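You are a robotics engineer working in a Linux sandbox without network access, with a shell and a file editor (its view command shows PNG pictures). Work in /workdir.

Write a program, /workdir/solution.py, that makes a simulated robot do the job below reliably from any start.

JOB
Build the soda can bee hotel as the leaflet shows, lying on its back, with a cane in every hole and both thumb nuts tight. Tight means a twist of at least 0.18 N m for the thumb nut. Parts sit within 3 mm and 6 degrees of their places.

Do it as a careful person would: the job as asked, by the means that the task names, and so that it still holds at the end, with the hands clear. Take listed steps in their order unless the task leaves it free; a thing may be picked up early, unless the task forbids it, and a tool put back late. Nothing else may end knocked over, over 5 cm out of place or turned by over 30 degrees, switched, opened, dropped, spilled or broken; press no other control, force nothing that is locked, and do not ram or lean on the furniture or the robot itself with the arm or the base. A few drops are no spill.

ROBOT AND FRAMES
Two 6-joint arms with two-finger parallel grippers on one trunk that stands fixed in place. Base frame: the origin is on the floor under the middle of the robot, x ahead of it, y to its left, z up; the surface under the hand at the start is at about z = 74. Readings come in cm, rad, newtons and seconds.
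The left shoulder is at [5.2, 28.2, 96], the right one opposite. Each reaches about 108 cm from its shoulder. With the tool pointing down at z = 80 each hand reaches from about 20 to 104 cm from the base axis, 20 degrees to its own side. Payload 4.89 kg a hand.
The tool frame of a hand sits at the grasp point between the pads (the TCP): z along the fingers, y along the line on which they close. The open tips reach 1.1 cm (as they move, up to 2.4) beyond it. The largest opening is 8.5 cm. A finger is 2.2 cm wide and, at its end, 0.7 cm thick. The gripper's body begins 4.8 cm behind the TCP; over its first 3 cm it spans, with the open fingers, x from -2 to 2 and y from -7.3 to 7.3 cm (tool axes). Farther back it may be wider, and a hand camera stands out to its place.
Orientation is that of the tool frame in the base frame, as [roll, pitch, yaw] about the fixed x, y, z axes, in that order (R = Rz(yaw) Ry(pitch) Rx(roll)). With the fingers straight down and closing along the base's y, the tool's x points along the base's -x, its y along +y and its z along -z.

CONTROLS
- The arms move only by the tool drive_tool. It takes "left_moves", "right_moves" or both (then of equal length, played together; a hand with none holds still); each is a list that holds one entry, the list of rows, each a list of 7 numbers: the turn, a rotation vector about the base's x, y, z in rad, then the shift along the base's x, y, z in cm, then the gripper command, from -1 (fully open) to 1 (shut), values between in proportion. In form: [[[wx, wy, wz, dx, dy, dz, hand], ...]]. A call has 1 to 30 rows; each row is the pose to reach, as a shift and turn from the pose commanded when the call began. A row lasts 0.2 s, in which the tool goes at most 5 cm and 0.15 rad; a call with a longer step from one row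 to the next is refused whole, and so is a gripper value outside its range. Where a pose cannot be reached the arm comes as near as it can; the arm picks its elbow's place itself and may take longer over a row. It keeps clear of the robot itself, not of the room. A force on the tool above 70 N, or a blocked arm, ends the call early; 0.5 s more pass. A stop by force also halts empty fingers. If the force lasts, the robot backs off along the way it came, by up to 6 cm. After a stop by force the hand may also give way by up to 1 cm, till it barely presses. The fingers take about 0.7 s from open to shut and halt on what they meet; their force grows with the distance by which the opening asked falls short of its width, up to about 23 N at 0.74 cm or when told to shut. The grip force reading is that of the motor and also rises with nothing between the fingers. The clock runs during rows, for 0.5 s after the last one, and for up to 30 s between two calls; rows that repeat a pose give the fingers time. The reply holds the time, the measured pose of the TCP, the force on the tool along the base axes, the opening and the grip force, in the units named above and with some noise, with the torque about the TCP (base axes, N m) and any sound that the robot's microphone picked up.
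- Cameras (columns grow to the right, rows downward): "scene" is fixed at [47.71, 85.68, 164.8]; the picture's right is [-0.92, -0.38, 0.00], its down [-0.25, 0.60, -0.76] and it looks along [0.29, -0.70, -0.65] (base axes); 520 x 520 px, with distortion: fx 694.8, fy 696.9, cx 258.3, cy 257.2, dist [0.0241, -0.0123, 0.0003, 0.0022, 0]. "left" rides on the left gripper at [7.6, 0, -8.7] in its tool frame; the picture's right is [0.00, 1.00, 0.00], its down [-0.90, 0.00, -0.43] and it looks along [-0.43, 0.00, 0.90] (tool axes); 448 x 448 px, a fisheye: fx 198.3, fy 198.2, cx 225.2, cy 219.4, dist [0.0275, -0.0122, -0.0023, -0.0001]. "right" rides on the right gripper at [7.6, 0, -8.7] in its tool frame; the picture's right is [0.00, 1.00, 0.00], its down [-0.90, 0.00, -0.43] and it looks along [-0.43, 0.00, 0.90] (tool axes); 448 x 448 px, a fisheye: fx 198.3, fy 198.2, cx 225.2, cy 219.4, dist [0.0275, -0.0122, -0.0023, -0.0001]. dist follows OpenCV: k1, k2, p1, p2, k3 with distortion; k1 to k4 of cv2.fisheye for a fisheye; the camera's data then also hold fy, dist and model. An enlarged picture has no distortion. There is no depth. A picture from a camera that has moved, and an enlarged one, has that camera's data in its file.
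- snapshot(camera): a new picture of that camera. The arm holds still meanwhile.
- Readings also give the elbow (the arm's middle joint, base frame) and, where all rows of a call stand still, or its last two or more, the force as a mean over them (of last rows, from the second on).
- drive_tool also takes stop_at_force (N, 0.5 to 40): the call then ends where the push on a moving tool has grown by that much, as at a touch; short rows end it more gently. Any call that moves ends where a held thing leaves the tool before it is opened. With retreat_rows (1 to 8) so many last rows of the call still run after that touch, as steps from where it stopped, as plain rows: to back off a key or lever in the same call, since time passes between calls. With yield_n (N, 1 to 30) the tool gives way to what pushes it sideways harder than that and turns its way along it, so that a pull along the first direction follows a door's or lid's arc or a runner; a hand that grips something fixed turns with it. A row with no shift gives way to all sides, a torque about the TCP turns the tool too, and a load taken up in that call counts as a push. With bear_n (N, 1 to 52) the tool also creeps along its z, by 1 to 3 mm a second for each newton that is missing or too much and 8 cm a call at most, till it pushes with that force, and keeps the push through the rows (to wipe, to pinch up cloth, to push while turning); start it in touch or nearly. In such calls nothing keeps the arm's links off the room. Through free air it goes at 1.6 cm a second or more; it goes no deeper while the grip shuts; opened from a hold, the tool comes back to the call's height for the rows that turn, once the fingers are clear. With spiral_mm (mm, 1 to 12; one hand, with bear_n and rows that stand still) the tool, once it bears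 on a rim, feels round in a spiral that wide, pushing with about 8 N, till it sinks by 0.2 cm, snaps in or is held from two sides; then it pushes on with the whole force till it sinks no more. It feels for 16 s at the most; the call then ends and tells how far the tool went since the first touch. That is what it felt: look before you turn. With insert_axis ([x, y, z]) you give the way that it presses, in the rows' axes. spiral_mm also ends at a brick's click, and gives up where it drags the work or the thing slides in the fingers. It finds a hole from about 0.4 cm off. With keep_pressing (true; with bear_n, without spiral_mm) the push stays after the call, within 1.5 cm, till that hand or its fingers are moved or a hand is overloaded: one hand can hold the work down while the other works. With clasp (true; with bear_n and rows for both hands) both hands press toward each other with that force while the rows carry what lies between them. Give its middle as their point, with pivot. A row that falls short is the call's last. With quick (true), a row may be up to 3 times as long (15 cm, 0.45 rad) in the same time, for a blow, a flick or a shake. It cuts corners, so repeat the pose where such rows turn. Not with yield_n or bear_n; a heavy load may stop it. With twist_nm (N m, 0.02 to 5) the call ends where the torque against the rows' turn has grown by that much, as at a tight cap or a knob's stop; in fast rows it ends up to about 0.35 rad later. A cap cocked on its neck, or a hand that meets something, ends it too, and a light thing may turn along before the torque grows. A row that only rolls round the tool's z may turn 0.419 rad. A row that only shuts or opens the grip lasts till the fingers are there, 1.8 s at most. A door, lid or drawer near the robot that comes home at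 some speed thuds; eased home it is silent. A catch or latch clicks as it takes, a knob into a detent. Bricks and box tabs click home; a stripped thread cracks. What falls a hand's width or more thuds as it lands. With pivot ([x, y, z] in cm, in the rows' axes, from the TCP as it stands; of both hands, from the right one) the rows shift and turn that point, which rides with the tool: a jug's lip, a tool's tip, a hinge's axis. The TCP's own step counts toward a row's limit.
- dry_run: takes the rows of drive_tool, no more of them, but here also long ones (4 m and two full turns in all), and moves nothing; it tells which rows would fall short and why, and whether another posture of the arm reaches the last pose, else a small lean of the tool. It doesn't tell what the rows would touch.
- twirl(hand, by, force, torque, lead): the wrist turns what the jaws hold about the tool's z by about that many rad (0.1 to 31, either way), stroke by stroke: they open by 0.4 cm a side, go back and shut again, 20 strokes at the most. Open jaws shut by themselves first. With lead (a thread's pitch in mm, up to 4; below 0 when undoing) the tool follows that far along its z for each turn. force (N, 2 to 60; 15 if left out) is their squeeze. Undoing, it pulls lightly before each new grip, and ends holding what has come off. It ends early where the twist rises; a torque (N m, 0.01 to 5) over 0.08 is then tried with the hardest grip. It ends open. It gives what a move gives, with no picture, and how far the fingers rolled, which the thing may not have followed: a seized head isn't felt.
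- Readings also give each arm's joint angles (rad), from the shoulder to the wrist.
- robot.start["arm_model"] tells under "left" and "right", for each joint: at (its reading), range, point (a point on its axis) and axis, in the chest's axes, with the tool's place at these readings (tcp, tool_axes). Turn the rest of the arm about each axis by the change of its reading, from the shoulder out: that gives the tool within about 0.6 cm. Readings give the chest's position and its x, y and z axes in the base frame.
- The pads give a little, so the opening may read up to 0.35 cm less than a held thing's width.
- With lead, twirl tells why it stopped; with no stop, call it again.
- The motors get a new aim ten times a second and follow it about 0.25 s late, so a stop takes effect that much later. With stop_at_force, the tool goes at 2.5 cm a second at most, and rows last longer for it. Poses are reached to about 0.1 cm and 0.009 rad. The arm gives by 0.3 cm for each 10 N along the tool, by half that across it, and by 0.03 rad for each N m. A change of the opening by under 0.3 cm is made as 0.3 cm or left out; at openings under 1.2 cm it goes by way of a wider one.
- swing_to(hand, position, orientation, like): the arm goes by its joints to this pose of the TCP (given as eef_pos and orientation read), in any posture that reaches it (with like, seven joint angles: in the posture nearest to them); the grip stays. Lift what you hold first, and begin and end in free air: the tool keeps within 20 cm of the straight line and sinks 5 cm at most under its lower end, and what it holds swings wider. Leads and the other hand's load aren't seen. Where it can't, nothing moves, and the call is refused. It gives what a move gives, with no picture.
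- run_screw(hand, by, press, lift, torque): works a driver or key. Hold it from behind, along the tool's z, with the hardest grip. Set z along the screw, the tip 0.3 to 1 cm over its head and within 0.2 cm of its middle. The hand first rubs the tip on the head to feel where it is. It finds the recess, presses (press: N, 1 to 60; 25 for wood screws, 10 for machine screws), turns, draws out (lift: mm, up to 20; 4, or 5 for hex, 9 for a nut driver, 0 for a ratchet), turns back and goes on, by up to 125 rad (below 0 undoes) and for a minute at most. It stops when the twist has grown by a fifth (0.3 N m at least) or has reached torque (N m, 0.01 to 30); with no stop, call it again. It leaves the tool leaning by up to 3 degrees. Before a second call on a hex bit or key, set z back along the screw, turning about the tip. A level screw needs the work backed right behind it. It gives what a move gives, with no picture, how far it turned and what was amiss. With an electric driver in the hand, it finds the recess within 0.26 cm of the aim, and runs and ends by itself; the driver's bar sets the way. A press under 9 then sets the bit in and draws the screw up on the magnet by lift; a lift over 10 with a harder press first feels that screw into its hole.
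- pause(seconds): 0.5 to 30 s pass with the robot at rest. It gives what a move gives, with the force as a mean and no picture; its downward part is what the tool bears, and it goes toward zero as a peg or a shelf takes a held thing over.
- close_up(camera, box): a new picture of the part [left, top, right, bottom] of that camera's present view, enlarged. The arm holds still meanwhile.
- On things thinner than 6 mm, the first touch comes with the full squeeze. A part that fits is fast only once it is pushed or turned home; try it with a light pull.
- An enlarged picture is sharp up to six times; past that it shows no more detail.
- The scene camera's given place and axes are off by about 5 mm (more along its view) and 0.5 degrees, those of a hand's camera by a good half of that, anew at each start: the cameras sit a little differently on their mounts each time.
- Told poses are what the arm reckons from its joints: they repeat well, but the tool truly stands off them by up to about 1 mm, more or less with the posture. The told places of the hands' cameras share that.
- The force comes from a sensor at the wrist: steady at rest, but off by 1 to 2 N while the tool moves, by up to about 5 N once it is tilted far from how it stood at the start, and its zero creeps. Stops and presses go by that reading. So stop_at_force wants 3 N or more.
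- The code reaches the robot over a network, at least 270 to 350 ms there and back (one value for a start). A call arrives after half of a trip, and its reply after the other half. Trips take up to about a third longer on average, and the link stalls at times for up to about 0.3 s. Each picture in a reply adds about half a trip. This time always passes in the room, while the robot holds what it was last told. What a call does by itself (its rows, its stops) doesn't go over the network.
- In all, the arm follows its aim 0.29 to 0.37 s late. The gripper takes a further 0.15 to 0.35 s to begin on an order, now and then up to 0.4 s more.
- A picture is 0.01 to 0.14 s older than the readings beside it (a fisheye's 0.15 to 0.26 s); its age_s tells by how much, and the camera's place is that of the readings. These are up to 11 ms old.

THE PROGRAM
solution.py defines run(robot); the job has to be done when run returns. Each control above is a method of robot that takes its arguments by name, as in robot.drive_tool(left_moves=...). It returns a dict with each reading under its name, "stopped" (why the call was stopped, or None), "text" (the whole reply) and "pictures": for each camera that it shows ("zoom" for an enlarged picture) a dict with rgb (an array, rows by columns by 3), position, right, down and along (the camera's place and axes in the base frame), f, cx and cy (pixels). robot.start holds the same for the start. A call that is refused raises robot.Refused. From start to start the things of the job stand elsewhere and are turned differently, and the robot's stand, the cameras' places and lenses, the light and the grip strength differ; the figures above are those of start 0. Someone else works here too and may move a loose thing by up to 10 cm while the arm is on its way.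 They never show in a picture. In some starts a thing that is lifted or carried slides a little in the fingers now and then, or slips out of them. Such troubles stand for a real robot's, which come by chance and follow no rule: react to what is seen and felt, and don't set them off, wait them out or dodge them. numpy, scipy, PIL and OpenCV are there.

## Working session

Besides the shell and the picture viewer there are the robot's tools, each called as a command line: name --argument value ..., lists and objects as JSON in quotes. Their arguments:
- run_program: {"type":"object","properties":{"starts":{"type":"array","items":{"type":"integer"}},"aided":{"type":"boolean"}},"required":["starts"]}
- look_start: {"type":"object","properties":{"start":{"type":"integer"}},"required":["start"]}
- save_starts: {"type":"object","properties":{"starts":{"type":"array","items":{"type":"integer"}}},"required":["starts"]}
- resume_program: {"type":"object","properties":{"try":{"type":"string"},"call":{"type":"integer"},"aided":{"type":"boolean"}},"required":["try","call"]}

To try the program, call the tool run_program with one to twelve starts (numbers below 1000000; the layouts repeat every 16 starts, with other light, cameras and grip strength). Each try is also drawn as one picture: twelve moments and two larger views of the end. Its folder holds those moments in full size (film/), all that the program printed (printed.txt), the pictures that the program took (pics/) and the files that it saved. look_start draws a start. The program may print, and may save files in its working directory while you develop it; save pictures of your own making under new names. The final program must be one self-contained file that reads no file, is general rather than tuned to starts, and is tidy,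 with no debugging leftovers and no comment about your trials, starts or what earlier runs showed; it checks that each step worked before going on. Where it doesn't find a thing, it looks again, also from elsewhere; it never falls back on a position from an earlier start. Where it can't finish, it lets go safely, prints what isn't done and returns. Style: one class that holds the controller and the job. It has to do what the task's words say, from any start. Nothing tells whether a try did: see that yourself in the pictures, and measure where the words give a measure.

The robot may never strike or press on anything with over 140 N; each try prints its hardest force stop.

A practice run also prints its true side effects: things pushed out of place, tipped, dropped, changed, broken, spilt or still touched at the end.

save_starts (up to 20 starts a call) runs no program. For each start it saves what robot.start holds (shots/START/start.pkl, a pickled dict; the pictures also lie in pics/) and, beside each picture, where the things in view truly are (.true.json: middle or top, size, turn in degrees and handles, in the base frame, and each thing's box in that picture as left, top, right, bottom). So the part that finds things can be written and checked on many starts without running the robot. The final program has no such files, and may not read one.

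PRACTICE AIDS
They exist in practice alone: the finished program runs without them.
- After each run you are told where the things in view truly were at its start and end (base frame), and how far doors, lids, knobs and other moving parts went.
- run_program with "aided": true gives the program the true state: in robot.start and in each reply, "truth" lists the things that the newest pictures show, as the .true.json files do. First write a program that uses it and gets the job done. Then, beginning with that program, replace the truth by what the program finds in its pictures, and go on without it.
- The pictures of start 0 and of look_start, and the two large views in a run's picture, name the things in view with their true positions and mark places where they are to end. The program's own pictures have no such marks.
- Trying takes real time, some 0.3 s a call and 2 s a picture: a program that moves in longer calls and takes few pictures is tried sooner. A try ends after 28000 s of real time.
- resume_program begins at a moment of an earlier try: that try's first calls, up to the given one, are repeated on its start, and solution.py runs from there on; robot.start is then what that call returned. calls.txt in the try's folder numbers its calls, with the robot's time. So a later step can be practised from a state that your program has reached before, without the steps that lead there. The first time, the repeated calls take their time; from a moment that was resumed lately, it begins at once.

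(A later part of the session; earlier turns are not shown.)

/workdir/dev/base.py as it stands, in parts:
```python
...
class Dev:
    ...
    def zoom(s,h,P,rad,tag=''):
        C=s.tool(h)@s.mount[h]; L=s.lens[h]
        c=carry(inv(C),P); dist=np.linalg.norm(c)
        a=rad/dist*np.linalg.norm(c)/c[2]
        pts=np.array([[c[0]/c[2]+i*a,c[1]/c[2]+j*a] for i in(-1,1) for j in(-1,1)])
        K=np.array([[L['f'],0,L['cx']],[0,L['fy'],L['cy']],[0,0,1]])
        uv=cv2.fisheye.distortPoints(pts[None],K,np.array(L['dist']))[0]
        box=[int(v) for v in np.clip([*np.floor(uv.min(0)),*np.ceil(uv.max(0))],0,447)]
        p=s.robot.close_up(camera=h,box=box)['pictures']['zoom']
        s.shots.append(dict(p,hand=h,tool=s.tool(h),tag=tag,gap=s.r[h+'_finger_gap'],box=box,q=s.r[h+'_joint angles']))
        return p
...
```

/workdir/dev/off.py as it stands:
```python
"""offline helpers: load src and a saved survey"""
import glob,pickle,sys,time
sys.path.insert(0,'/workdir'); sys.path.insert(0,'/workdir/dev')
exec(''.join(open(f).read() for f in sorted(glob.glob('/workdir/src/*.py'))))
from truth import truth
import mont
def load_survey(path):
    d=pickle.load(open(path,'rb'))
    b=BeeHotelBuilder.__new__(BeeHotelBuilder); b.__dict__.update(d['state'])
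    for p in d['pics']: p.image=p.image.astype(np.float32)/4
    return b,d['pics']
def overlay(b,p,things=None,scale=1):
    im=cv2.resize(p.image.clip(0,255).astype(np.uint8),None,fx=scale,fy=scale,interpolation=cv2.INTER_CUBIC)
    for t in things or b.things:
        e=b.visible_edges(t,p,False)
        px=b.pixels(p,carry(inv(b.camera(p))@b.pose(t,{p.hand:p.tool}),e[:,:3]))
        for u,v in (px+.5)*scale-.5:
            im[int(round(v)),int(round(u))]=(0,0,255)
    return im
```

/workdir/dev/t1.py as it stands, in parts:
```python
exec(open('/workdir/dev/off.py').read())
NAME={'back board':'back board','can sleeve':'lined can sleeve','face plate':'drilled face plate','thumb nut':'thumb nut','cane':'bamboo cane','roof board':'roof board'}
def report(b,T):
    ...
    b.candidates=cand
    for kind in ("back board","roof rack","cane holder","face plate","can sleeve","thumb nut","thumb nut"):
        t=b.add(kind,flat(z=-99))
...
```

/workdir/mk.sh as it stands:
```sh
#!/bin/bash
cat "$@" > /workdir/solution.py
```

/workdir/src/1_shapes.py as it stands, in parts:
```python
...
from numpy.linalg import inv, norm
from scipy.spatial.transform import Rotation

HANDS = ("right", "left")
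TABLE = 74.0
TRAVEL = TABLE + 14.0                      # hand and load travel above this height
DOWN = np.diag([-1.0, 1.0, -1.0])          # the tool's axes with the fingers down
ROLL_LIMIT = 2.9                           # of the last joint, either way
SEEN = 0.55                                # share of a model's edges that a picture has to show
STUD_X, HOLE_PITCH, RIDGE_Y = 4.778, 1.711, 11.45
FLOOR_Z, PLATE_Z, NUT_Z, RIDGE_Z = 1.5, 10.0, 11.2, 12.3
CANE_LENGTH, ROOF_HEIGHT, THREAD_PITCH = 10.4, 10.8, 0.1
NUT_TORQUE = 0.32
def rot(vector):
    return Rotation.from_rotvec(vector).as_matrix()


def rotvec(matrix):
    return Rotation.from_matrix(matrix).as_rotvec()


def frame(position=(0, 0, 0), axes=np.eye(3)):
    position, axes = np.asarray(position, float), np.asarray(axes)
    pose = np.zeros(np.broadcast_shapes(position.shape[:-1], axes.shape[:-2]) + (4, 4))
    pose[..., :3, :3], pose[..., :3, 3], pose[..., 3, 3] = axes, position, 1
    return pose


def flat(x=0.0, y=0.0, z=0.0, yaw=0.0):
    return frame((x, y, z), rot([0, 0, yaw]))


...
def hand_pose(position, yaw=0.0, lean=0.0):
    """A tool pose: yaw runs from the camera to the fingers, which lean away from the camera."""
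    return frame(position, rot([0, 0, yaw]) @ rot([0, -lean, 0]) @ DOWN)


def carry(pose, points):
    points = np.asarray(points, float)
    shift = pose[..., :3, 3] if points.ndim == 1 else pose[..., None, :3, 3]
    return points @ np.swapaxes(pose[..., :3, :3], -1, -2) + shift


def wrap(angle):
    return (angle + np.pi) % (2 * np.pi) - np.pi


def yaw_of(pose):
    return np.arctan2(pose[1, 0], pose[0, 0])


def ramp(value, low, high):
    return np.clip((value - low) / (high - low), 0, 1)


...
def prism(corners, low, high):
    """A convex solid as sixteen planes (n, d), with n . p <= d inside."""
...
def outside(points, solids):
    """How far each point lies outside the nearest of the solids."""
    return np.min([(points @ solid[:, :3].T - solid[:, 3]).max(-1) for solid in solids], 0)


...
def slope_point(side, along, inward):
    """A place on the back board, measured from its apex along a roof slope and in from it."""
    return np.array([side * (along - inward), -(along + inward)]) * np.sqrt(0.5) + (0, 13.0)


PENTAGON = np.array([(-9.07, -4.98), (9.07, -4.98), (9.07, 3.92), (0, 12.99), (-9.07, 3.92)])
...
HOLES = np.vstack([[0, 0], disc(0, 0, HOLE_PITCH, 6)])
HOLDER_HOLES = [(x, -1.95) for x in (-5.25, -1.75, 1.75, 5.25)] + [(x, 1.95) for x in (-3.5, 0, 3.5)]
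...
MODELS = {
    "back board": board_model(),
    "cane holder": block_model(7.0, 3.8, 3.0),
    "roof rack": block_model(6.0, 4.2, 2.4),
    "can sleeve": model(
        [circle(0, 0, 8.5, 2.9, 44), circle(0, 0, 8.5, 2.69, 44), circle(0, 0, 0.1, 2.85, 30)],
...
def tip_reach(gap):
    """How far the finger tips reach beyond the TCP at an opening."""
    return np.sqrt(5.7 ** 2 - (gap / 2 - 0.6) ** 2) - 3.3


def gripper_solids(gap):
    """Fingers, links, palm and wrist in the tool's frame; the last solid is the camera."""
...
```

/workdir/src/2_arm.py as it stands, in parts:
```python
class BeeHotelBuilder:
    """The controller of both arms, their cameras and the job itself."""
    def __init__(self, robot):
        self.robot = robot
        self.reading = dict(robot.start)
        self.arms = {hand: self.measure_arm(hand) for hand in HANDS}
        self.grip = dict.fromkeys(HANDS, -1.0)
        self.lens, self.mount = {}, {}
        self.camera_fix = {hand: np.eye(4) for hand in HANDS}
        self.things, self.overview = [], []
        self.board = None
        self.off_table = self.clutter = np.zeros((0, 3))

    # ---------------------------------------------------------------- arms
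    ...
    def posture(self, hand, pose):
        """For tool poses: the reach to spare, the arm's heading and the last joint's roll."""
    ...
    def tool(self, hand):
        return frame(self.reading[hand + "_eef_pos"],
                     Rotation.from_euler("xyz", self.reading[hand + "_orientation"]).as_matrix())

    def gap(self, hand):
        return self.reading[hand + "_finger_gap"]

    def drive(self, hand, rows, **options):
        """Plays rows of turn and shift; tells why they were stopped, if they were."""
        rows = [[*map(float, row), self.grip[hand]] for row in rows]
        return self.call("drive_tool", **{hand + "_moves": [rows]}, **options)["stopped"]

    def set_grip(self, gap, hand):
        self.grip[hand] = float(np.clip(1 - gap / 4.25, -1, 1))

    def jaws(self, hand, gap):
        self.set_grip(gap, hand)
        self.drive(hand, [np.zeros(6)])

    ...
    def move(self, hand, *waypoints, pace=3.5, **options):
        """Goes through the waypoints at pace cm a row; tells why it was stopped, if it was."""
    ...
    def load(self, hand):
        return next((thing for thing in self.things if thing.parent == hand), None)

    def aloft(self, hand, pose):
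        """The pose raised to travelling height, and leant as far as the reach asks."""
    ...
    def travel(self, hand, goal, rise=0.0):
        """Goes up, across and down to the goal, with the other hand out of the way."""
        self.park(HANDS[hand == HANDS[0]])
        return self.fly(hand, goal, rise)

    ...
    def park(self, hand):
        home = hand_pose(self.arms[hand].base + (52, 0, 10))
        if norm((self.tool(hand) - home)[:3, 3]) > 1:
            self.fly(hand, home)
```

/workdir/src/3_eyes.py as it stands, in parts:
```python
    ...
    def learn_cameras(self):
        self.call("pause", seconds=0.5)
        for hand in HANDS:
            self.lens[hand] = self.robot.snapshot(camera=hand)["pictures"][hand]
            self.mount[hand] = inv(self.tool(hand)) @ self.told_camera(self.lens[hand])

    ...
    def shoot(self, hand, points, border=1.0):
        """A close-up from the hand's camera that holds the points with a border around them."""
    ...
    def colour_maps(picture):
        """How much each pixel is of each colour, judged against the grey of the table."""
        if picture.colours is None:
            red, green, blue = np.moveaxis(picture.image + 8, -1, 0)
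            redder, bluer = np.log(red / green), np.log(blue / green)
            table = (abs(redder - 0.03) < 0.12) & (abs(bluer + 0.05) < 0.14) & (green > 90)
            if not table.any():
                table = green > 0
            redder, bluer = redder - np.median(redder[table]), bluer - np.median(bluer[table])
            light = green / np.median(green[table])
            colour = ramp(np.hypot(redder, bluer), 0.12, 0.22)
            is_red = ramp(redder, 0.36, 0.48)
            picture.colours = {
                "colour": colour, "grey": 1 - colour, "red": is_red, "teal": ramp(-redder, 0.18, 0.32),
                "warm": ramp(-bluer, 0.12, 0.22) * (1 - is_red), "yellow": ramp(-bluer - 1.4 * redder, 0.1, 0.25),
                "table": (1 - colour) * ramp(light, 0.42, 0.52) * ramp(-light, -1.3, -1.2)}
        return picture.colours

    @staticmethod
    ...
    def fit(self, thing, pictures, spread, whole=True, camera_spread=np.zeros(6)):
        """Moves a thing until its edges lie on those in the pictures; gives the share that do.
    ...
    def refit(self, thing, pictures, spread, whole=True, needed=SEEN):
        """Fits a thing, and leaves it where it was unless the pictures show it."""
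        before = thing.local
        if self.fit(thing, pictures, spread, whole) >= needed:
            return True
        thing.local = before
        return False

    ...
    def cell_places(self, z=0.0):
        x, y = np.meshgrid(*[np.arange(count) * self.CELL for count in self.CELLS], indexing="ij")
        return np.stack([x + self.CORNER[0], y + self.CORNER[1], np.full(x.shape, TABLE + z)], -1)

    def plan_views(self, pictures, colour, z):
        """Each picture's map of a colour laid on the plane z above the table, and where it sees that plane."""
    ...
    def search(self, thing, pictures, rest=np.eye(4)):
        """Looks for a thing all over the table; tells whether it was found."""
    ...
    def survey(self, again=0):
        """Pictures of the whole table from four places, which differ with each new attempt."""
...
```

View /tmp/m.png

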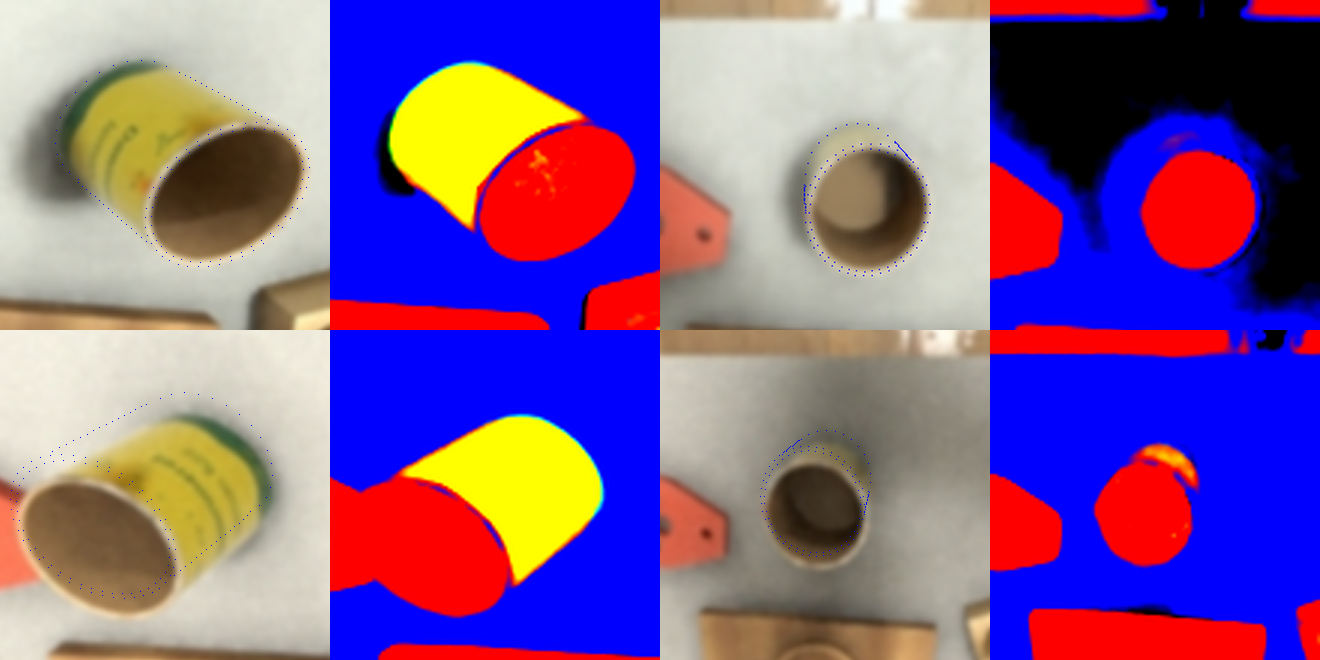

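```bash
cd /workdir; python3 - <<'E'
s=open('src/3_eyes.py').read()
old=s[s.index('            light = green / np.median'):s.index('        return picture.colours')]
new='''            light = green / np.median(green[table])
            colour = ramp(np.hypot(redder, bluer), 0.12, 0.22)
            is_red = ramp(redder, 0.36, 0.48)
            picture.colours = {
                "colour": colour, "grey": 1 - colour, "red": is_red, "teal": ramp(-redder, 0.18, 0.32),
                "warm": ramp(-bluer, 0.12, 0.22) * (1 - is_red),
                "yellow": ramp(-bluer - 1.4 * abs(redder), 0.1, 0.25),
                "dark": ramp(-light, -0.6, -0.45) * ramp(bluer, -0.2, -0.1) * ramp(redder, -0.4, -0.3)}
'''
s=s.replace(old,new)
open('src/3_eyes.py','w').write(s)

s=open('src/1_shapes.py').read()
s=s.replace("from scipy.spatial.transform import Rotation","from scipy.spatial import ConvexHull\nfrom scipy.spatial.transform import Rotation")
s+='''

def handling(width, opening, tips, turns, lean, entry, reach, squeeze=0.8, hold=0.0, places=((0, 0),), yaw=0.0):
    """How a part is taken and set in. tips is the height of the finger tips on it, entry how far above its
    seat it meets the rim, hold how far above it is let go, reach how far from an arm its seat may be."""
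    inset = tip_reach(width) - 0.6
    leans = np.arange(-lean if turns == 2 else 0, lean + 0.01, 0.1)
    grasps = np.array([[hand_pose((x, y, tips + 0.6 * np.cos(tilt) + 1.13 * abs(np.sin(tilt))), yaw + angle, tilt)
                        @ flat(z=-inset) for angle in np.arange(turns) * 2 * np.pi / turns]
                       for tilt in leans for x, y in places])
    return SimpleNamespace(width=width, opening=opening, squeeze=squeeze, entry=entry, hold=hold, reach=reach,
                           grasps=grasps, leans=np.repeat(leans, len(places)))


HANDLING = {
    "back board": handling(2.06, 5.0, 8.2, 4, 0.6, 0, 0, places=[(0, RIDGE_Y)], yaw=np.pi / 4),
    "can sleeve": handling(5.8, 8.0, 6.1, 24, 0.5, 0.85, 94, squeeze=0.2),
    "face plate": handling(6.0, 8.0, 0.2, 2, 0.4, 2.35, 91),
    "thumb nut": handling(2.7, 4.6, 0.5, 24, 0.0, 1.15, 87),
    "cane": handling(1.27, 2.6, 8.7, 24, 0.5, 10.3, 90, hold=1.9),
    "roof board": handling(0.8, 2.6, 8.4, 2, 0.5, 1.3, 87),
}
'''
open('src/1_shapes.py','w').write(s)
s=open('src/2_arm.py').read()
s=s.replace("        self.off_table = self.clutter = np.zeros((0, 3))\n","        self.bench, self.clutter, self.steps = None, np.zeros((0, 3)), []\n")
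s=s.replace("self.things, self.overview = [], []\n        self.board = None","self.things, self.board = [], None")
s=s.replace("(52, 0, 10)","(46, 0, 10)")
open('src/2_arm.py','w').write(s)
E
cat > src/4_job.py <<'E'

    # ---------------------------------------------------------------- finding the parts

    def locate(self, things, pictures=None):
        """Searches the table for these things, from other places again while one is missing."""
        missing = list(things)
        for again in range(3):
            pictures = self.survey(again) if again or not pictures else pictures
            for thing in missing:
                thing.local = flat(z=-TABLE)
            missing = [thing for thing in missing if not self.search(thing, pictures)]
            if not missing:
                return pictures
        raise RuntimeError("cannot find the " + missing[0].kind)

    def calibrate(self, hand):
        """Finds how the hand's camera truly sits, from pictures of the back board at several rolls."""
        base, middle = self.arms[hand].base, carry(self.board.local, (0, 4, 0))
        way = (middle - base)[:2]
        place = base[:2] + way * min(1, 83 / norm(way))
        heading = self.posture(hand, hand_pose((*place, TRAVEL)))[1]
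        pictures = []
        for roll, height in ((-2.4, 8), (-1.2, 4), (0, 8), (1.2, 4), (2.4, 8)):
            self.travel(hand, hand_pose((*place, TRAVEL + height), heading + roll))
            pictures.append(self.shoot(hand, self.points([self.board])))
        fix = self.camera_fix[hand]
        for slack in (1, 0.3):
            self.level(self.board)
            self.fit(self.board, pictures[2:3], (0.5, 0.5, 0, 0, 0, 0.03))
            self.level(self.board)
            share = self.fit(self.board, pictures, (0.3, 0.3, 0, 0, 0, 0.02),
                             camera_spread=slack * np.repeat([0.3, 0.006], 3))
        if share < SEEN:
            self.camera_fix[hand] = fix
        return share >= SEEN

    def find_parts(self):
        self.learn_cameras()
        self.board = self.add("back board", flat())
        pictures = self.locate([self.board])
        for hand in HANDS:
            for _ in range(3):
                if self.calibrate(hand):
                    break
                pictures = self.locate([self.board])
        rack, holder, *loose = [self.add(kind, flat()) for kind in (
            "roof rack", "cane holder", "face plate", "can sleeve", "thumb nut", "thumb nut")]
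        for y in (-2.5, 2.5):
            self.add("roof board", flat(0, y, 0.5), rack)
        for x, y in HOLDER_HOLES:
            self.add("cane", flat(x, y, 0.5), holder)
        self.locate([rack, holder] + loose, pictures)
        self.map_bench(pictures)

    def map_bench(self, pictures):
        """Notes the stretch of table that the parts span, the leaflet's side of it and dark things nearby."""
        points = self.points(self.things)[:, :2]
        self.bench = points[ConvexHull(points).vertices]
        clutter = []
        for start, end in zip(self.bench, np.roll(self.bench, -1, 0)):
            out = np.array([end[1] - start[1], start[0] - end[0]]) / norm(end - start)
            if out[0] > 0.5:
                clutter += [(*(at + out * (2.5 + 0.42 * z)), TABLE + z) for z in range(2, 28, 2)
                            for at in np.linspace(start, end, 1 + int(norm(end - start) / 2))]
        for z in (4, 6, 7.5):
            dark, valid = self.plan_views(pictures, "dark", z)
            solid = np.uint8((valid.sum(0) >= 2) & ((dark * valid).sum(0) > 0.8 * valid.sum(0)))
            solid = cv2.morphologyEx(solid, cv2.MORPH_OPEN, np.ones((2, 2)))[::2, ::2] > 0
            for low in (z, z - 3):
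                clutter += list(self.cell_places(low)[::2, ::2][solid])
        self.clutter = np.reshape(clutter, (-1, 3))

    @staticmethod
    def level(thing):
        thing.local = flat(*thing.local[:2, 3], TABLE, yaw_of(thing.local))

    def spot(self, hand, thing, slack=0.4):
        """Measures a thing anew from where the hand is, and first whatever it stands on."""
        chain = [thing]
        while chain[0].parent is not None:
            chain.insert(0, chain[0].parent)
        pictures = [self.shoot(hand, self.points([chain[0], thing]))]
        if thing.parent is not None:
            pictures.append(self.shoot(hand, self.points([thing])))
        self.level(chain[0])
        turn = 0.08 * slack * (MODELS[chain[0].kind].turns <= 2)
        seen = self.refit(chain[0], pictures, (slack, slack, 0.03, 0, 0, turn), chain[0] is not self.board)
        if seen and thing.parent is not None:
            turn = 0.01 * (MODELS[thing.kind].turns <= 2)
            seen = self.refit(thing, pictures, (0.1, 0.1, 0.15, 0.015, 0.015, turn), False)
        return seen

    # ---------------------------------------------------------------- planning

    def obstacles(self, but):
        return np.vstack([self.clutter, self.points(
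            thing for thing in self.things if thing is not but and thing.parent not in HANDS)])

    def reach_cost(self, hand, poses):
        spare, _, roll = self.posture(hand, poses)
        spare = np.minimum(spare, self.posture(hand, flat(z=3) @ poses)[0])
        return (0.1 * np.maximum(0, 6 - spare) ** 2 + 30 * (spare < 0.5)
                + 0.15 * roll ** 2 + 30 * (abs(roll) > ROLL_LIMIT))

    @staticmethod
    def crowding_cost(poses, gap, obstacles):
        middle = poses[..., :3, 3].reshape(-1, 3).mean(0)
        near = obstacles[(norm((obstacles - middle)[:, :2], axis=1) < 20) & (obstacles[:, 2] > middle[2] - 4)]
        solids = gripper_solids(gap)
        room = [outside(carry(inv(pose), near), solids).min(initial=9) for pose in poses.reshape(-1, 4, 4)]
        room = np.reshape(room, poses.shape[:-2])
        return 2 * np.maximum(0, 1.2 - room) ** 2 + 8 * ramp(-room, -0.3, 0.2)

    def plan(self, part, seat):
        """The best hand and grasp for a part, and its seat turned to suit them."""
        way, plans = HANDLING[part.kind], []
        obstacles = self.obstacles(None if part is self.board else part)
        picks, places = self.pose(part) @ way.grasps, seat @ way.grasps
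        pick_room = self.crowding_cost(picks, way.opening, obstacles)
        place_room = 0 if part is self.board else self.crowding_cost(
            flat(z=way.hold) @ places, way.width + 1.0, obstacles)
        for hand in HANDS:
            pick, place = self.reach_cost(hand, picks) + pick_room, self.reach_cost(hand, places) + place_room
            costs = pick[:, :, None] + place[:, None, :] + (2 * way.leans ** 2 - 0.5 * way.leans)[:, None, None]
            if part is self.board:
                costs = costs + 99 * (1 - np.eye(4))
            kind, first, second = np.unravel_index(costs.argmin(), costs.shape)
            grasp = way.grasps[kind, first]
            plans.append(SimpleNamespace(cost=costs.min(), hand=hand, grasp=grasp,
                                         turn=way.grasps[kind, second] @ inv(grasp)))
        return min(plans, key=lambda plan: plan.cost)

    def strain(self, step, board_poses):
        """How far a step's seat would lie beyond the easy reach of the hands that can fetch its part."""
        reach = HANDLING[step.kind].reach
        seat = carry(board_poses, (inv(self.board.local) @ self.pose(step.on) @ step.seat)[:3, 3])
        bases = np.array([self.arms[hand].base for hand in HANDS])
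        fetch = norm((bases - self.pose(step.part)[:3, 3])[:, :2], axis=1)
        return np.min([norm((seat - base)[..., :2], axis=-1) for base in bases[fetch <= max(reach, fetch.min())]],
                      0) - reach

    def board_goal(self, steps):
        """Where to slide the back board so that the steps are in reach, by a clear way over the bench."""
        centre = self.board.local @ flat(y=4)
        shifts = np.stack(np.meshgrid(np.arange(-16, 5.0), np.arange(-14, 15.0), np.arange(-0.6, 0.61, 0.15)),
                          -1).reshape(-1, 3)

        def slid(shift):
            turned = rot(shift * (0, 0, 1)) @ centre[:3, :3]
            return frame(centre[:3, 3] + shift * (1, 1, 0), turned) @ flat(y=-4)

        goals = slid(shifts)
        costs = 0.05 * norm(shifts * (1, 1, 14), axis=1)
        for step in steps:
            costs += (1 if step is steps[0] else 0.05) * np.maximum(0, self.strain(step, goals) + 1.5) ** 2
        others = np.vstack([self.clutter[self.clutter[:, 2] < TABLE + 5], self.points(
            thing for thing in self.things if self.root(thing) is not self.board)]) * (1, 1, 0)
        body, rim = [prism(PENTAGON, -1e3, 1e3)], np.c_[PENTAGON, np.zeros(5)]
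        bench = ConvexHull(self.bench).equations

        def room(pose):
            beyond = (carry(pose, rim)[:, :2] @ bench[:, :2].T + bench[:, 2]).max()
            return min(outside(carry(inv(pose), others), body).min(), 2.2 - beyond)

        least = min(1.0, room(self.board.local) - 0.1)
        for k in np.argsort(costs):
            if all(room(slid(shifts[k] * share)) >= least for share in np.arange(1, 0, -0.125)):
                return goals[k]

    @staticmethod
    def root(thing):
        while thing.parent is not None and thing.parent not in HANDS:
            thing = thing.parent
        return thing

    # ---------------------------------------------------------------- handling

    def take(self, part, plan):
        """Closes a hand on a part, looking at it from above and again between the open fingers."""
        hand, way = plan.hand, HANDLING[part.kind]
        self.set_grip(way.opening, hand)
        self.travel(hand, self.aloft(hand, flat(z=4) @ self.pose(part) @ plan.grasp))
        if not self.spot(hand, part):
            raise RuntimeError(f"the {part.kind} is not where it was")
        goal = self.pose(part) @ plan.grasp
        above = max(1.0, self.points([part])[:, 2].max() + 3.2 - goal[2, 3])
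        if self.move(hand, flat(z=above) @ goal) or not self.spot(hand, part, 0.15):
            raise RuntimeError(f"the {part.kind} is not where it was")
        if self.move(hand, self.pose(part) @ plan.grasp, pace=0.4, stop_at_force=6):
            raise RuntimeError(f"the way to the {part.kind} is blocked")
        self.jaws(hand, way.width - way.squeeze)
        if not -0.4 < self.gap(hand) - way.width < 0.3:
            raise RuntimeError(f"the fingers missed the {part.kind}")

    def attach(self, thing, parent):
        pose = self.pose(thing)
        thing.parent, thing.local = parent, np.eye(4)
        thing.local = inv(self.pose(thing)) @ pose

    def check_load(self, hand, pictures=None):
        """Measures how the part sits in the fingers."""
        part = self.load(hand)
        pictures = pictures or [self.shoot(hand, self.points([part]))]
        spin = 0.01 * (MODELS[part.kind].turns <= 2)
        held = abs(self.gap(hand) - HANDLING[part.kind].width) < 0.4 and any(
            self.refit(part, pictures, (slack, 0.04, slack, 0.01, slack / 5, spin), False) for slack in (0.1, 0.5))
        if not held:
            raise RuntimeError(f"the {part.kind} has left the fingers")

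    def let_go(self, hand, gap, rise):
        self.jaws(hand, gap)
        self.move(hand, flat(z=rise) @ self.tool(hand), pace=1.0)

    def slide_board(self, goal):
        """Draws the back board over the table by its ridge post."""
        plan = self.plan(self.board, goal)
        self.take(self.board, plan)
        hold = inv(self.board.local) @ self.tool(plan.hand)
        self.move(plan.hand, flat(z=0.05) @ goal @ hold, pace=0.35, stop_at_force=12)
        self.board.local = self.tool(plan.hand) @ inv(hold)
        self.let_go(plan.hand, HANDLING["back board"].opening, 5.5)
        if not self.spot(plan.hand, self.board):
            raise RuntimeError("the back board is not where it was drawn to")

    def make_room(self, steps):
        if self.strain(steps[0], self.board.local) > 0:
            goal = self.board_goal(steps)
            if self.strain(steps[0], goal) < self.strain(steps[0], self.board.local) - 0.7:
                self.slide_board(goal)

    def sight(self, hand, step):
        """Measures the seat and the held part in the same pictures."""
        part, seat = self.load(hand), self.pose(step.on) @ step.seat
        near = carry(flat(z=HANDLING[part.kind].entry) @ seat, MODELS[part.kind].points * (1, 1, 0))
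        pictures = [self.shoot(hand, self.points([self.board])),
                    self.shoot(hand, np.vstack([self.points([part]), near]))]
        self.check_load(hand, pictures)
        self.level(self.board)
        if not self.refit(self.board, pictures, (0.25, 0.25, 0.03, 0, 0, 0.02), False):
            raise RuntimeError("the back board is not where it was")
        if step.on is not self.board:
            self.refit(step.on, pictures, (0.04, 0.04, 0.01, 0, 0, 0.005), False)

    def over_seat(self, hand, step, turn, height, aside=(0, 0)):
        """The tool's pose with the held part this high over its seat."""
        seat = self.pose(step.on) @ flat(*aside) @ step.seat
        return flat(z=height) @ seat @ turn @ inv(self.load(hand).local)

    def set_in(self, step, plan):
        """Lines the held part up over its seat and lowers it under a force guard."""
        hand, way, turn = plan.hand, HANDLING[step.kind], plan.turn
        self.travel(hand, self.aloft(hand, self.over_seat(hand, step, turn, way.entry + 0.5, step.aside)))
        self.sight(hand, step)
        high = max(way.entry + 0.5, RIDGE_Z + 0.8 - (self.pose(step.on) @ step.seat)[2, 3] + TABLE)
        if high > way.entry + 2:
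            self.move(hand, self.over_seat(hand, step, turn, high, step.aside))
            self.sight(hand, step)
        if self.move(hand, self.over_seat(hand, step, turn, way.entry + 0.5, step.aside), pace=0.5, stop_at_force=5):
            raise RuntimeError(f"the way to the {step.kind}'s seat is blocked")
        for attempt in range(6):
            for _ in range(4):
                self.sight(hand, step)
                goal = self.over_seat(hand, step, turn, way.entry + 0.5)
                foot = carry(self.load(hand).local, MODELS[step.kind].points * (1, 1, 0))
                miss = norm((carry(goal, foot) - carry(self.tool(hand), foot))[:, :2], axis=1).max()
                if miss < 0.02:
                    break
                self.move(hand, goal, pace=0.5)
            nudge = 0.05 * bool(attempt) * np.array([np.cos(2.4 * attempt), np.sin(2.4 * attempt)])
            entered, lowest = max(way.entry - 1.2, way.hold - 0.2), way.hold - 0.2 * (not way.hold)
            stopped = self.move(hand, self.over_seat(hand, step, turn, entered, nudge), pace=0.12, stop_at_force=4)
            if not stopped and entered > lowest:
                stopped = self.move(hand, self.over_seat(hand, step, turn, lowest, nudge), pace=0.25, stop_at_force=5)
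            self.check_load(hand)
            short = (self.tool(hand) - self.over_seat(hand, step, turn, way.hold))[2, 3]
            if short < (0.8 if step.kind == "thumb nut" else 0.2):
                return
            self.move(hand, self.over_seat(hand, step, turn, way.entry + 0.5), pace=0.5)
        raise RuntimeError(f"the {step.kind} does not go in")

    def twist_on(self, hand):
        return self.reading[hand + "_moment"][2]

    def screw(self, hand, nut):
        """Runs a nut down its stud stroke by stroke and tightens it, bearing down so that the board stays put."""
        way = HANDLING[nut.kind]
        for _ in range(16):
            idle, start = self.twist_on(hand), self.reading[hand + "_joint angles"][6]
            press = dict(bear_n=12, keep_pressing=True)
            self.roll(hand, min(-0.2, start - ROLL_LIMIT), 0.2, twist_nm=0.08, **press)
            torque = self.twist_on(hand) - idle
            while 0.05 < torque < NUT_TORQUE and self.reading[hand + "_joint angles"][6] < ROLL_LIMIT:
                self.roll(hand, -0.08, **press)
                torque = self.twist_on(hand) - idle
            turned = self.reading[hand + "_joint angles"][6] - start
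            nut.local[2, 3] = max(NUT_Z, nut.local[2, 3] - THREAD_PITCH * turned / (2 * np.pi))
            self.drive(hand, [(0, 0, max(0, torque) / 2, 0, 0, 0.36)] * 2)
            self.jaws(hand, way.width + 1.2)
            if torque >= NUT_TORQUE:
                return
            self.roll(hand, 12 * np.pi / 7)
            if not self.spot(hand, nut, 0.15):
                raise RuntimeError("the thumb nut is not on its stud")
            place = carry(self.pose(nut.parent), (np.sign(nut.local[0, 3]) * STUD_X, 0, nut.local[2, 3]))
            self.move(hand, hand_pose(place + way.grasps[0, 0, :3, 3], yaw_of(self.tool(hand) @ frame(axes=DOWN))))
            self.jaws(hand, way.width - way.squeeze)
        raise RuntimeError("the thumb nut does not tighten")

    def misfit(self, step):
        """How far a part is from its seat, as a share of what is allowed."""
        off = inv(self.pose(step.on) @ step.seat) @ self.pose(step.part)
        middle = MODELS[step.kind].middle
        return max(norm(carry(off, middle) - middle) / 0.25, np.arccos(min(1, off[2, 2])) / 0.08)

    def fit_part(self, step):
        part, way = step.part, HANDLING[step.kind]
        plan = self.plan(part, self.pose(step.on) @ step.seat)
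        hand = plan.hand
        self.take(part, plan)
        self.attach(part, hand)
        part.local[1, 3] = 0
        self.move(hand, flat(z=3.2) @ self.tool(hand), pace=0.8)
        self.check_load(hand)
        self.set_in(step, plan)
        self.attach(part, step.on)
        if step.kind == "thumb nut":
            self.screw(hand, part)
        self.let_go(hand, way.width + 1.0, 4)
        part.local = step.seat.copy()
        if not self.spot(hand, part, 0.15) or self.misfit(step) > 1:
            raise RuntimeError(f"the {step.kind} is not in its seat")

    # ---------------------------------------------------------------- the job

    def list_steps(self):
        """The leaflet's steps in order, each a part and its seat on the board or on the face plate."""
        def parts(kind):
            return [thing for thing in self.things if thing.kind == kind]

        def add(kind, seats, on=self.board, asides=((0, 0),) * 7):
            for part, seat, aside in zip(parts(kind), seats, asides):
                self.steps.append(SimpleNamespace(kind=kind, part=part, seat=seat, on=on, aside=aside, done=False))

        add("can sleeve", [flat(z=FLOOR_Z)])
        add("face plate", [flat(z=PLATE_Z)])
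        add("thumb nut", [flat(side * STUD_X, 0, NUT_Z) for side in (-1, 1)])
        add("cane", [flat(x, y, FLOOR_Z - PLATE_Z) for x, y in HOLES], parts("face plate")[0])
        add("roof board", [flat(*slope_point(side, 7.31, 1.08), FLOOR_Z, -side * np.pi / 4) for side in (-1, 1)],
            asides=[(-0.3, -0.3), (0.3, -0.3)])

    def build(self):
        self.find_parts()
        self.list_steps()
        for index, step in enumerate(self.steps):
            self.make_room(self.steps[index:])
            self.fit_part(step)
            step.done = True
        for hand in HANDS:
            self.park(hand)


def run(robot):
    BeeHotelBuilder(robot).build()
E
cat > dev/hook.py <<'E'


# ---- development hook (not part of the final program)
import pickle, time, traceback, os
_NAME={'back board':'back board','can sleeve':'lined can sleeve','face plate':'drilled face plate','thumb nut':'thumb nut','cane':'bamboo cane','roof board':'roof board'}
_LOG=open('log.txt','w'); _B=BeeHotelBuilder; _S=SimpleNamespace(depth=0,calls=0,pics=0)
def _f(v,n=2): return '['+' '.join(f'{x:.{n}f}' for x in np.ravel(v))+']'
def _log(b,*a):
    print(f"{b.reading.get('time',0):6.1f} c{_S.calls:<4}"+' '*_S.depth,*a,file=_LOG,flush=True)
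def _true(b,t):
    T=[o for o in b.reading.get('truth') or [] if o['name']==_NAME.get(t.kind)]
    if not T: return ''
    c=carry(b.pose(t),(0,4,6.17) if t.kind=='back board' else (0,0,MODELS[t.kind].points[:,2].max()/2))
    o=min(T,key=lambda o:norm(np.array(o['centre'])-c))
    return f"err{_f(c-o['centre'])} tilt{o['tilt']}"
def _wrap(name,before=None,after=None):
    f=getattr(_B,name)
    def g(b,*a,**k):
        if before: _log(b,name,before(b,*a,**k)); _S.depth+=1
        try: r=f(b,*a,**k)
        except RuntimeError as e:
            if not hasattr(e,'seen'): e.seen=1; _log(b,'!! TROUBLE',name,e)
            raise
        finally: _S.depth-=bool(before)
        if after:
            m=after(b,r,*a,**k)
            if m: _log(b,name,m)
        return r
    setattr(_B,name,g)
def _fit(b,thing,pictures,spread,*a,_fit=_B.fit,**k):
    old=b.pose(thing); r=_fit(b,thing,pictures,spread,*a,**k); new=b.pose(thing); m=MODELS[thing.kind].middle
    _log(b,'fit',thing.kind,'held' if thing.parent in HANDS else '',f'{r:.2f} d{_f(carry(new,m)-carry(old,m))} r{_f(np.degrees(rotvec(new[:3,:3]@old[:3,:3].T)),1)}',_true(b,thing),'p',*[p.n for p in pictures][:3])
    return r
_B.fit=_fit
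def _shoot(b,*a,_shoot=_B.shoot,**k):
    p=_shoot(b,*a,**k); p.n=_S.calls-1
    q=SimpleNamespace(**{k:v for k,v in p.__dict__.items() if k!='image'})
    with open('states.pkl','ab') as f: pickle.dump((p.n,q,b.things,b.camera_fix,{k:v for k,v in b.reading.items() if k not in('pictures','text','arm_model')}),f)
    return p
_B.shoot=_shoot
def _st(b,h): return f"{h[0]} at{_f(b.reading[h+'_eef_pos'])} F{_f(b.reading[h+'_wrist_force'],1)} Mz{b.reading[h+'_moment'][2]:.2f} gap{b.gap(h):.2f} q6 {b.reading[h+'_joint angles'][6]:.2f}"
def _mv(b,r,h,*w,**k):
    e=(b.tool(h)-w[-1])[:3,3]; a=np.degrees(norm(rotvec(b.tool(h)[:3,:3]@w[-1][:3,:3].T)))
    if r or 'stop_at_force' in k or norm(e)>.06 or a>.4: return f"{_st(b,h)} off{_f(e)} {a:.1f}deg {str(r or '')[:50]}"
_wrap('move',after=_mv)
_wrap('roll',after=lambda b,r,h,angle,*a,**k:f"{angle:.2f} {_st(b,h)} {str(r or '')[:40]}")
_wrap('jaws',after=lambda b,r,h,g:f"{g:.1f} {_st(b,h)} f{b.reading[h+'_finger_force']}")
_wrap('plan',after=lambda b,r,p,s:f"{p.kind} {r.hand} cost {r.cost:.1f} lean {np.degrees(np.arccos(min(1,-r.grasp[2,2]))):.0f}")
_wrap('calibrate',after=lambda b,r,h:f"{h} {r} {_f(b.camera_fix[h][:3,3])} {_f(np.degrees(rotvec(b.camera_fix[h][:3,:3])))}")
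_wrap('board_goal',after=lambda b,r,st:f"{_f((r-b.board.local)[:2,3],1)} {np.degrees(wrap(yaw_of(r)-yaw_of(b.board.local))):.0f} strain {b.strain(st[0],b.board.local):.1f}->{b.strain(st[0],r):.1f}")
_wrap('misfit',after=lambda b,r,s:f"{s.kind} {r:.2f}")
_wrap('fit_part',before=lambda b,s,*a:'== '+s.kind)
for _n in ('take','set_in','screw','slide_board','survey','locate'): _wrap(_n,before=lambda b,*a,**k:'')
class _Robot:
    def __init__(s,r): s._r=r; s.start=r.start; s.Refused=r.Refused; s.b=None
    def __getattr__(s,n):
        f=getattr(s._r,n)
        def g(**k):
            _S.calls+=1; r=f(**k)
            if 'truth' in r: s.b.reading['truth']=r['truth']
            return r
        return g
def _dump(b,name,**more):
    d={k:v for k,v in b.__dict__.items() if k!='robot'}
    pickle.dump(dict(state=d,calls=_S.calls,**more),open(name,'wb'))
def _map(b,pics,_map=_B.map_bench):
    _map(b,pics); _dump(b,'survey.pkl',pics=[SimpleNamespace(**{**{k:v for k,v in p.__dict__.items() if k!='clear'},'image':np.round(p.image*4).astype(np.uint16),'colours':None,'ridges':None}) for p in pics])
_B.map_bench=_map
def _room(b,steps,_room=_B.make_room):
    _dump(b,f'at{_S.calls}.pkl'); _room(b,steps)
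_B.make_room=_room
def run(robot):
    r=_Robot(robot); b=r.b=_B(r); t0=time.process_time()
    try: b.build()
    except Exception: print(traceback.format_exc()[-400:])
    print('done',sum(s.done for s in b.steps),'cpu',round(time.process_time()-t0))
E
./mk.sh src/*.py dev/hook.py; python3 -c "
exec(open('solution.py').read().split('# ---- development')[0]); print('ok')"
```

```text
ok
```

run_program --starts '[10]' --aided true

```text
start 10: the simulator could not run this start; take another
```

```bash
cd /workdir; ls runs; ls -la runs/011* 2>/dev/null | head -20; tail -5 runs/011*/log.txt 2>/dev/null; wc -l solution.py src/*.py; free -m
```

```text
002_start3
003_start3
004_start10
005_start10
006_start10
007_start10
008_start1
009_start9
010_start1
010_start9
011_start10
total 13372
drwxr-xr-x  4 agent agent     4096 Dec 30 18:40 .
drwxr-xr-x 13 agent agent     4096 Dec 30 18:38 ..
drwxr-xr-x  2 agent agent     4096 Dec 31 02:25 .link
-rw-r--r--  1 agent agent  1240795 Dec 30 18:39 at39.pkl
-rw-r--r--  1 agent agent  1240796 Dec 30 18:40 at73.pkl
-rw-r--r--  1 agent agent     8534 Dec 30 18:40 log.txt
drwxr-xr-x  2 agent agent     4096 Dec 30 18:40 pics
-rw-r--r--  1 agent agent        0 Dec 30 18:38 printed.txt
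-rw-r--r--  1 agent agent    61030 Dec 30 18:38 solution.py
-rw-r--r--  1 agent agent   238944 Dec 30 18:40 states.pkl
-rw-r--r--  1 agent agent 10875972 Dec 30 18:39 survey.pkl
 131.6 c73    take 
 136.2 c75     fit face plate  0.99 d[0.01 0.04 -0.02] r[0.0 -0.0 0.1] err[0.06 -0.07 -0.02] tilt0 p 74
 139.1 c77     fit face plate  0.85 d[-0.01 0.01 -0.07] r[-0.0 0.0 0.0] err[0.05 -0.06 -0.07] tilt0 p 76
 142.3 c78     move r at[69.55 -22.85 76.20] F[-0.3 -0.1 -0.3] Mz-0.01 gap7.96 q6 -0.23 off[0.04 -0.01 0.01] 0.2deg 
 144.6 c79     jaws 5.2 r at[69.55 -22.85 76.21] F[-0.2 -0.3 -0.2] Mz0.00 gap6.00 q6 -0.23 f34.4
  1163 solution.py
   269 src/1_shapes.py
   142 src/2_arm.py
   313 src/3_eyes.py
   363 src/4_job.py
  2250 total
               total        used        free      shared  buff/cache   available
Mem:            3984         208        3875          13          48        3776
Swap:              0           0           0
```

run_program --starts '[3]' --aided true

```text
start 3: the simulator could not run this start; take another
```

```bash
cd /workdir; ls -la --time-style=full-iso runs/012* runs/012*/.link runs/011*/.link 2>/dev/null | head -40; echo; cat runs/012*/log.txt 2>/dev/null | cut -c1-170 | tail -12; cat runs/012*/printed.txt; ps aux | head -20; ls -la --time-style=full-iso runs/011_start10/pics | tail -4
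```

```text
runs/011_start10/.link:
total 672
drwxr-xr-x 2 agent agent 4096 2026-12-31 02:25:11.280373421 +0000 .
drwxr-xr-x 4 agent agent 4096 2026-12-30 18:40:18.671196957 +0000 ..
-rw-r--r-- 1 agent agent 5227 1970-01-01 00:00:00.000000000 +0000 answer0
-rw-r--r-- 1 agent agent 3858 1970-01-01 00:00:00.000000000 +0000 answer1
-rw-r--r-- 1 agent agent 2336 1970-01-01 00:00:00.000000000 +0000 answer10
-rw-r--r-- 1 agent agent 3861 1970-01-01 00:00:00.000000000 +0000 answer11
-rw-r--r-- 1 agent agent 3865 1970-01-01 00:00:00.000000000 +0000 answer12
-rw-r--r-- 1 agent agent 2340 1970-01-01 00:00:00.000000000 +0000 answer13
-rw-r--r-- 1 agent agent 2340 1970-01-01 00:00:00.000000000 +0000 answer14
-rw-r--r-- 1 agent agent 3851 1970-01-01 00:00:00.000000000 +0000 answer15
-rw-r--r-- 1 agent agent 2340 1970-01-01 00:00:00.000000000 +0000 answer16
-rw-r--r-- 1 agent agent 2340 1970-01-01 00:00:00.000000000 +0000 answer17
-rw-r--r-- 1 agent agent 3855 1970-01-01 00:00:00.000000000 +0000 answer18
-rw-r--r-- 1 agent agent 3849 1970-01-01 00:00:00.000000000 +0000 answer19
-rw-r--r-- 1 agent agent 2259 1970-01-01 00:00:00.000000000 +0000 answer2
-rw-r--r-- 1 agent agent 2336 1970-01-01 00:00:00.000000000 +0000 answer20
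-rw-r--r-- 1 agent agent 3831 1970-01-01 00:00:00.000000000 +0000 answer21
-rw-r--r-- 1 agent agent 2336 1970-01-01 00:00:00.000000000 +0000 answer22
-rw-r--r-- 1 agent agent 3837 1970-01-01 00:00:00.000000000 +0000 answer23
-rw-r--r-- 1 agent agent 2336 1970-01-01 00:00:00.000000000 +0000 answer24
-rw-r--r-- 1 agent agent 3839 1970-01-01 00:00:00.000000000 +0000 answer25
-rw-r--r-- 1 agent agent 2336 1970-01-01 00:00:00.000000000 +0000 answer26
-rw-r--r-- 1 agent agent 3837 1970-01-01 00:00:00.000000000 +0000 answer27
-rw-r--r-- 1 agent agent 2336 1970-01-01 00:00:00.000000000 +0000 answer28
-rw-r--r-- 1 agent agent 3849 1970-01-01 00:00:00.000000000 +0000 answer29
-rw-r--r-- 1 agent agent 2257 1970-01-01 00:00:00.000000000 +0000 answer3
-rw-r--r-- 1 agent agent 3842 1970-01-01 00:00:00.000000000 +0000 answer30
-rw-r--r-- 1 agent agent 2337 1970-01-01 00:00:00.000000000 +0000 answer31
-rw-r--r-- 1 agent agent 3832 1970-01-01 00:00:00.000000000 +0000 answer32
-rw-r--r-- 1 agent agent 2337 1970-01-01 00:00:00.000000000 +0000 answer33
-rw-r--r-- 1 agent agent 3832 1970-01-01 00:00:00.000000000 +0000 answer34
-rw-r--r-- 1 agent agent 2337 1970-01-01 00:00:00.000000000 +0000 answer35
-rw-r--r-- 1 agent agent 3826 1970-01-01 00:00:00.000000000 +0000 answer36
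-rw-r--r-- 1 agent agent 2337 1970-01-01 00:00:00.000000000 +0000 answer37
-rw-r--r-- 1 agent agent 3830 1970-01-01 00:00:00.000000000 +0000 answer38
-rw-r--r-- 1 agent agent 2337 1970-01-01 00:00:00.000000000 +0000 answer39
-rw-r--r-- 1 agent agent 3841 1970-01-01 00:00:00.000000000 +0000 answer4
-rw-r--r-- 1 agent agent 3845 1970-01-01 00:00:00.000000000 +0000 answer40

 137.7 c72    fit back board  0.84 d[-0.01 -0.01 -0.03] r[-0.0 0.0 -0.0] err[-0.01 -0.02 -0.06] tilt0 p 70 71
 137.7 c72    fit can sleeve  0.81 d[-0.03 -0.00 -0.10] r[-0.2 -0.1 -0.0] err[-0.06 0.02 -0.08] tilt0 p 70 71
 137.7 c72    misfit can sleeve 0.43
 137.7 c72   fit_part == face plate
 137.7 c72    plan face plate right cost 1.2 lean 11
 137.7 c72    take 
 144.6 c73     move l at[51.98 41.94 105.97] F[0.9 -1.2 -0.5] Mz0.01 gap6.76 q6 -0.29 off[-0.02 -0.06 -0.03] 0.3deg 
 148.9 c75     fit face plate  0.99 d[0.04 -0.01 -0.03] r[-0.0 -0.0 -0.4] err[0.08 0.10 -0.03] tilt0 p 74
 152.1 c76     move r at[77.66 -18.34 78.39] F[0.9 1.0 -0.5] Mz0.03 gap8.03 q6 -1.58 off[0.06 0.01 0.02] 0.3deg 
 152.1 c77     fit face plate  0.94 d[0.03 -0.03 -0.08] r[0.0 -0.0 0.1] err[0.10 0.07 -0.08] tilt0 p 76
 155.7 c78     move r at[77.57 -18.44 76.17] F[0.3 0.8 -0.5] Mz0.03 gap8.03 q6 -1.57 off[-0.05 -0.06 -0.01] 0.4deg 
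 158.2 c79     jaws 5.2 r at[77.56 -18.44 76.16] F[0.6 0.5 -0.4] Mz0.03 gap6.01 q6 -1.57 f31.3
USER       PID %CPU %MEM    VSZ   RSS TTY      STAT START   TIME COMMAND
root         1  0.1  0.3  64836 12976 ?        S<Ll Dec30   2:49 /process_api --firecracker-init --addr 0.0.0.0:2024 --max-ws-buffer-size 32768 --block-local-connections --log-vsock-port 5002 --control-vsock-port 5001 --listen-vsock-port 2024 --tcp-readiness-only --auth-required
root         2  0.0  0.0      0     0 ?        S    Dec30   0:00 [kthreadd]
root         3  0.0  0.0      0     0 ?        S    Dec30   0:00 [pool_workqueue_release]
root         4  0.0  0.0      0     0 ?        I<   Dec30   0:00 [kworker/R-rcu_gp]
root         5  0.0  0.0      0     0 ?        I<   Dec30   0:00 [kworker/R-sync_wq]
root         6  0.0  0.0      0     0 ?        I<   Dec30   0:00 [kworker/R-kvfree_rcu_reclaim]
root         7  0.0  0.0      0     0 ?        I<   Dec30   0:00 [kworker/R-slub_flushwq]
root         8  0.0  0.0      0     0 ?        I<   Dec30   0:00 [kworker/R-netns]
root        10  0.0  0.0      0     0 ?        I<   Dec30   0:00 [kworker/0:0H-kblockd]
root        12  0.0  0.0      0     0 ?        I    Dec30   0:00 [kworker/u8:0-events_unbound]
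root        13  0.0  0.0      0     0 ?        I<   Dec30   0:00 [kworker/R-mm_percpu_wq]
root        14  0.0  0.0      0     0 ?        S    Dec30   0:00 [ksoftirqd/0]
root        15  0.0  0.0      0     0 ?        I    Dec30   0:04 [rcu_preempt]
root        16  0.0  0.0      0     0 ?        S    Dec30   0:00 [rcu_exp_par_gp_kthread_worker/0]
root        17  0.0  0.0      0     0 ?        S    Dec30   0:00 [rcu_exp_gp_kthread_worker]
root        18  0.0  0.0      0     0 ?        S    Dec30   0:00 [migration/0]
root        19  0.0  0.0      0     0 ?        I<   Dec30   0:00 [kworker/R-vmap_drain]
root        20  0.0  0.0      0     0 ?        I<   Dec30   0:00 [kworker/R-vmap_drain_helpers]
root        21  0.0  0.0      0     0 ?        S    Dec30   0:00 [cpuhp/0]
-rw-r--r-- 1 agent agent    197 1970-01-01 00:00:00.000000000 +0000 096_zoom.json
-rw-r--r-- 1 agent agent 208540 1970-01-01 00:00:00.000000000 +0000 096_zoom.png
-rw-r--r-- 1 agent agent    195 1970-01-01 00:00:00.000000000 +0000 101_zoom.json
-rw-r--r-- 1 agent agent 212004 1970-01-01 00:00:00.000000000 +0000 101_zoom.png
```

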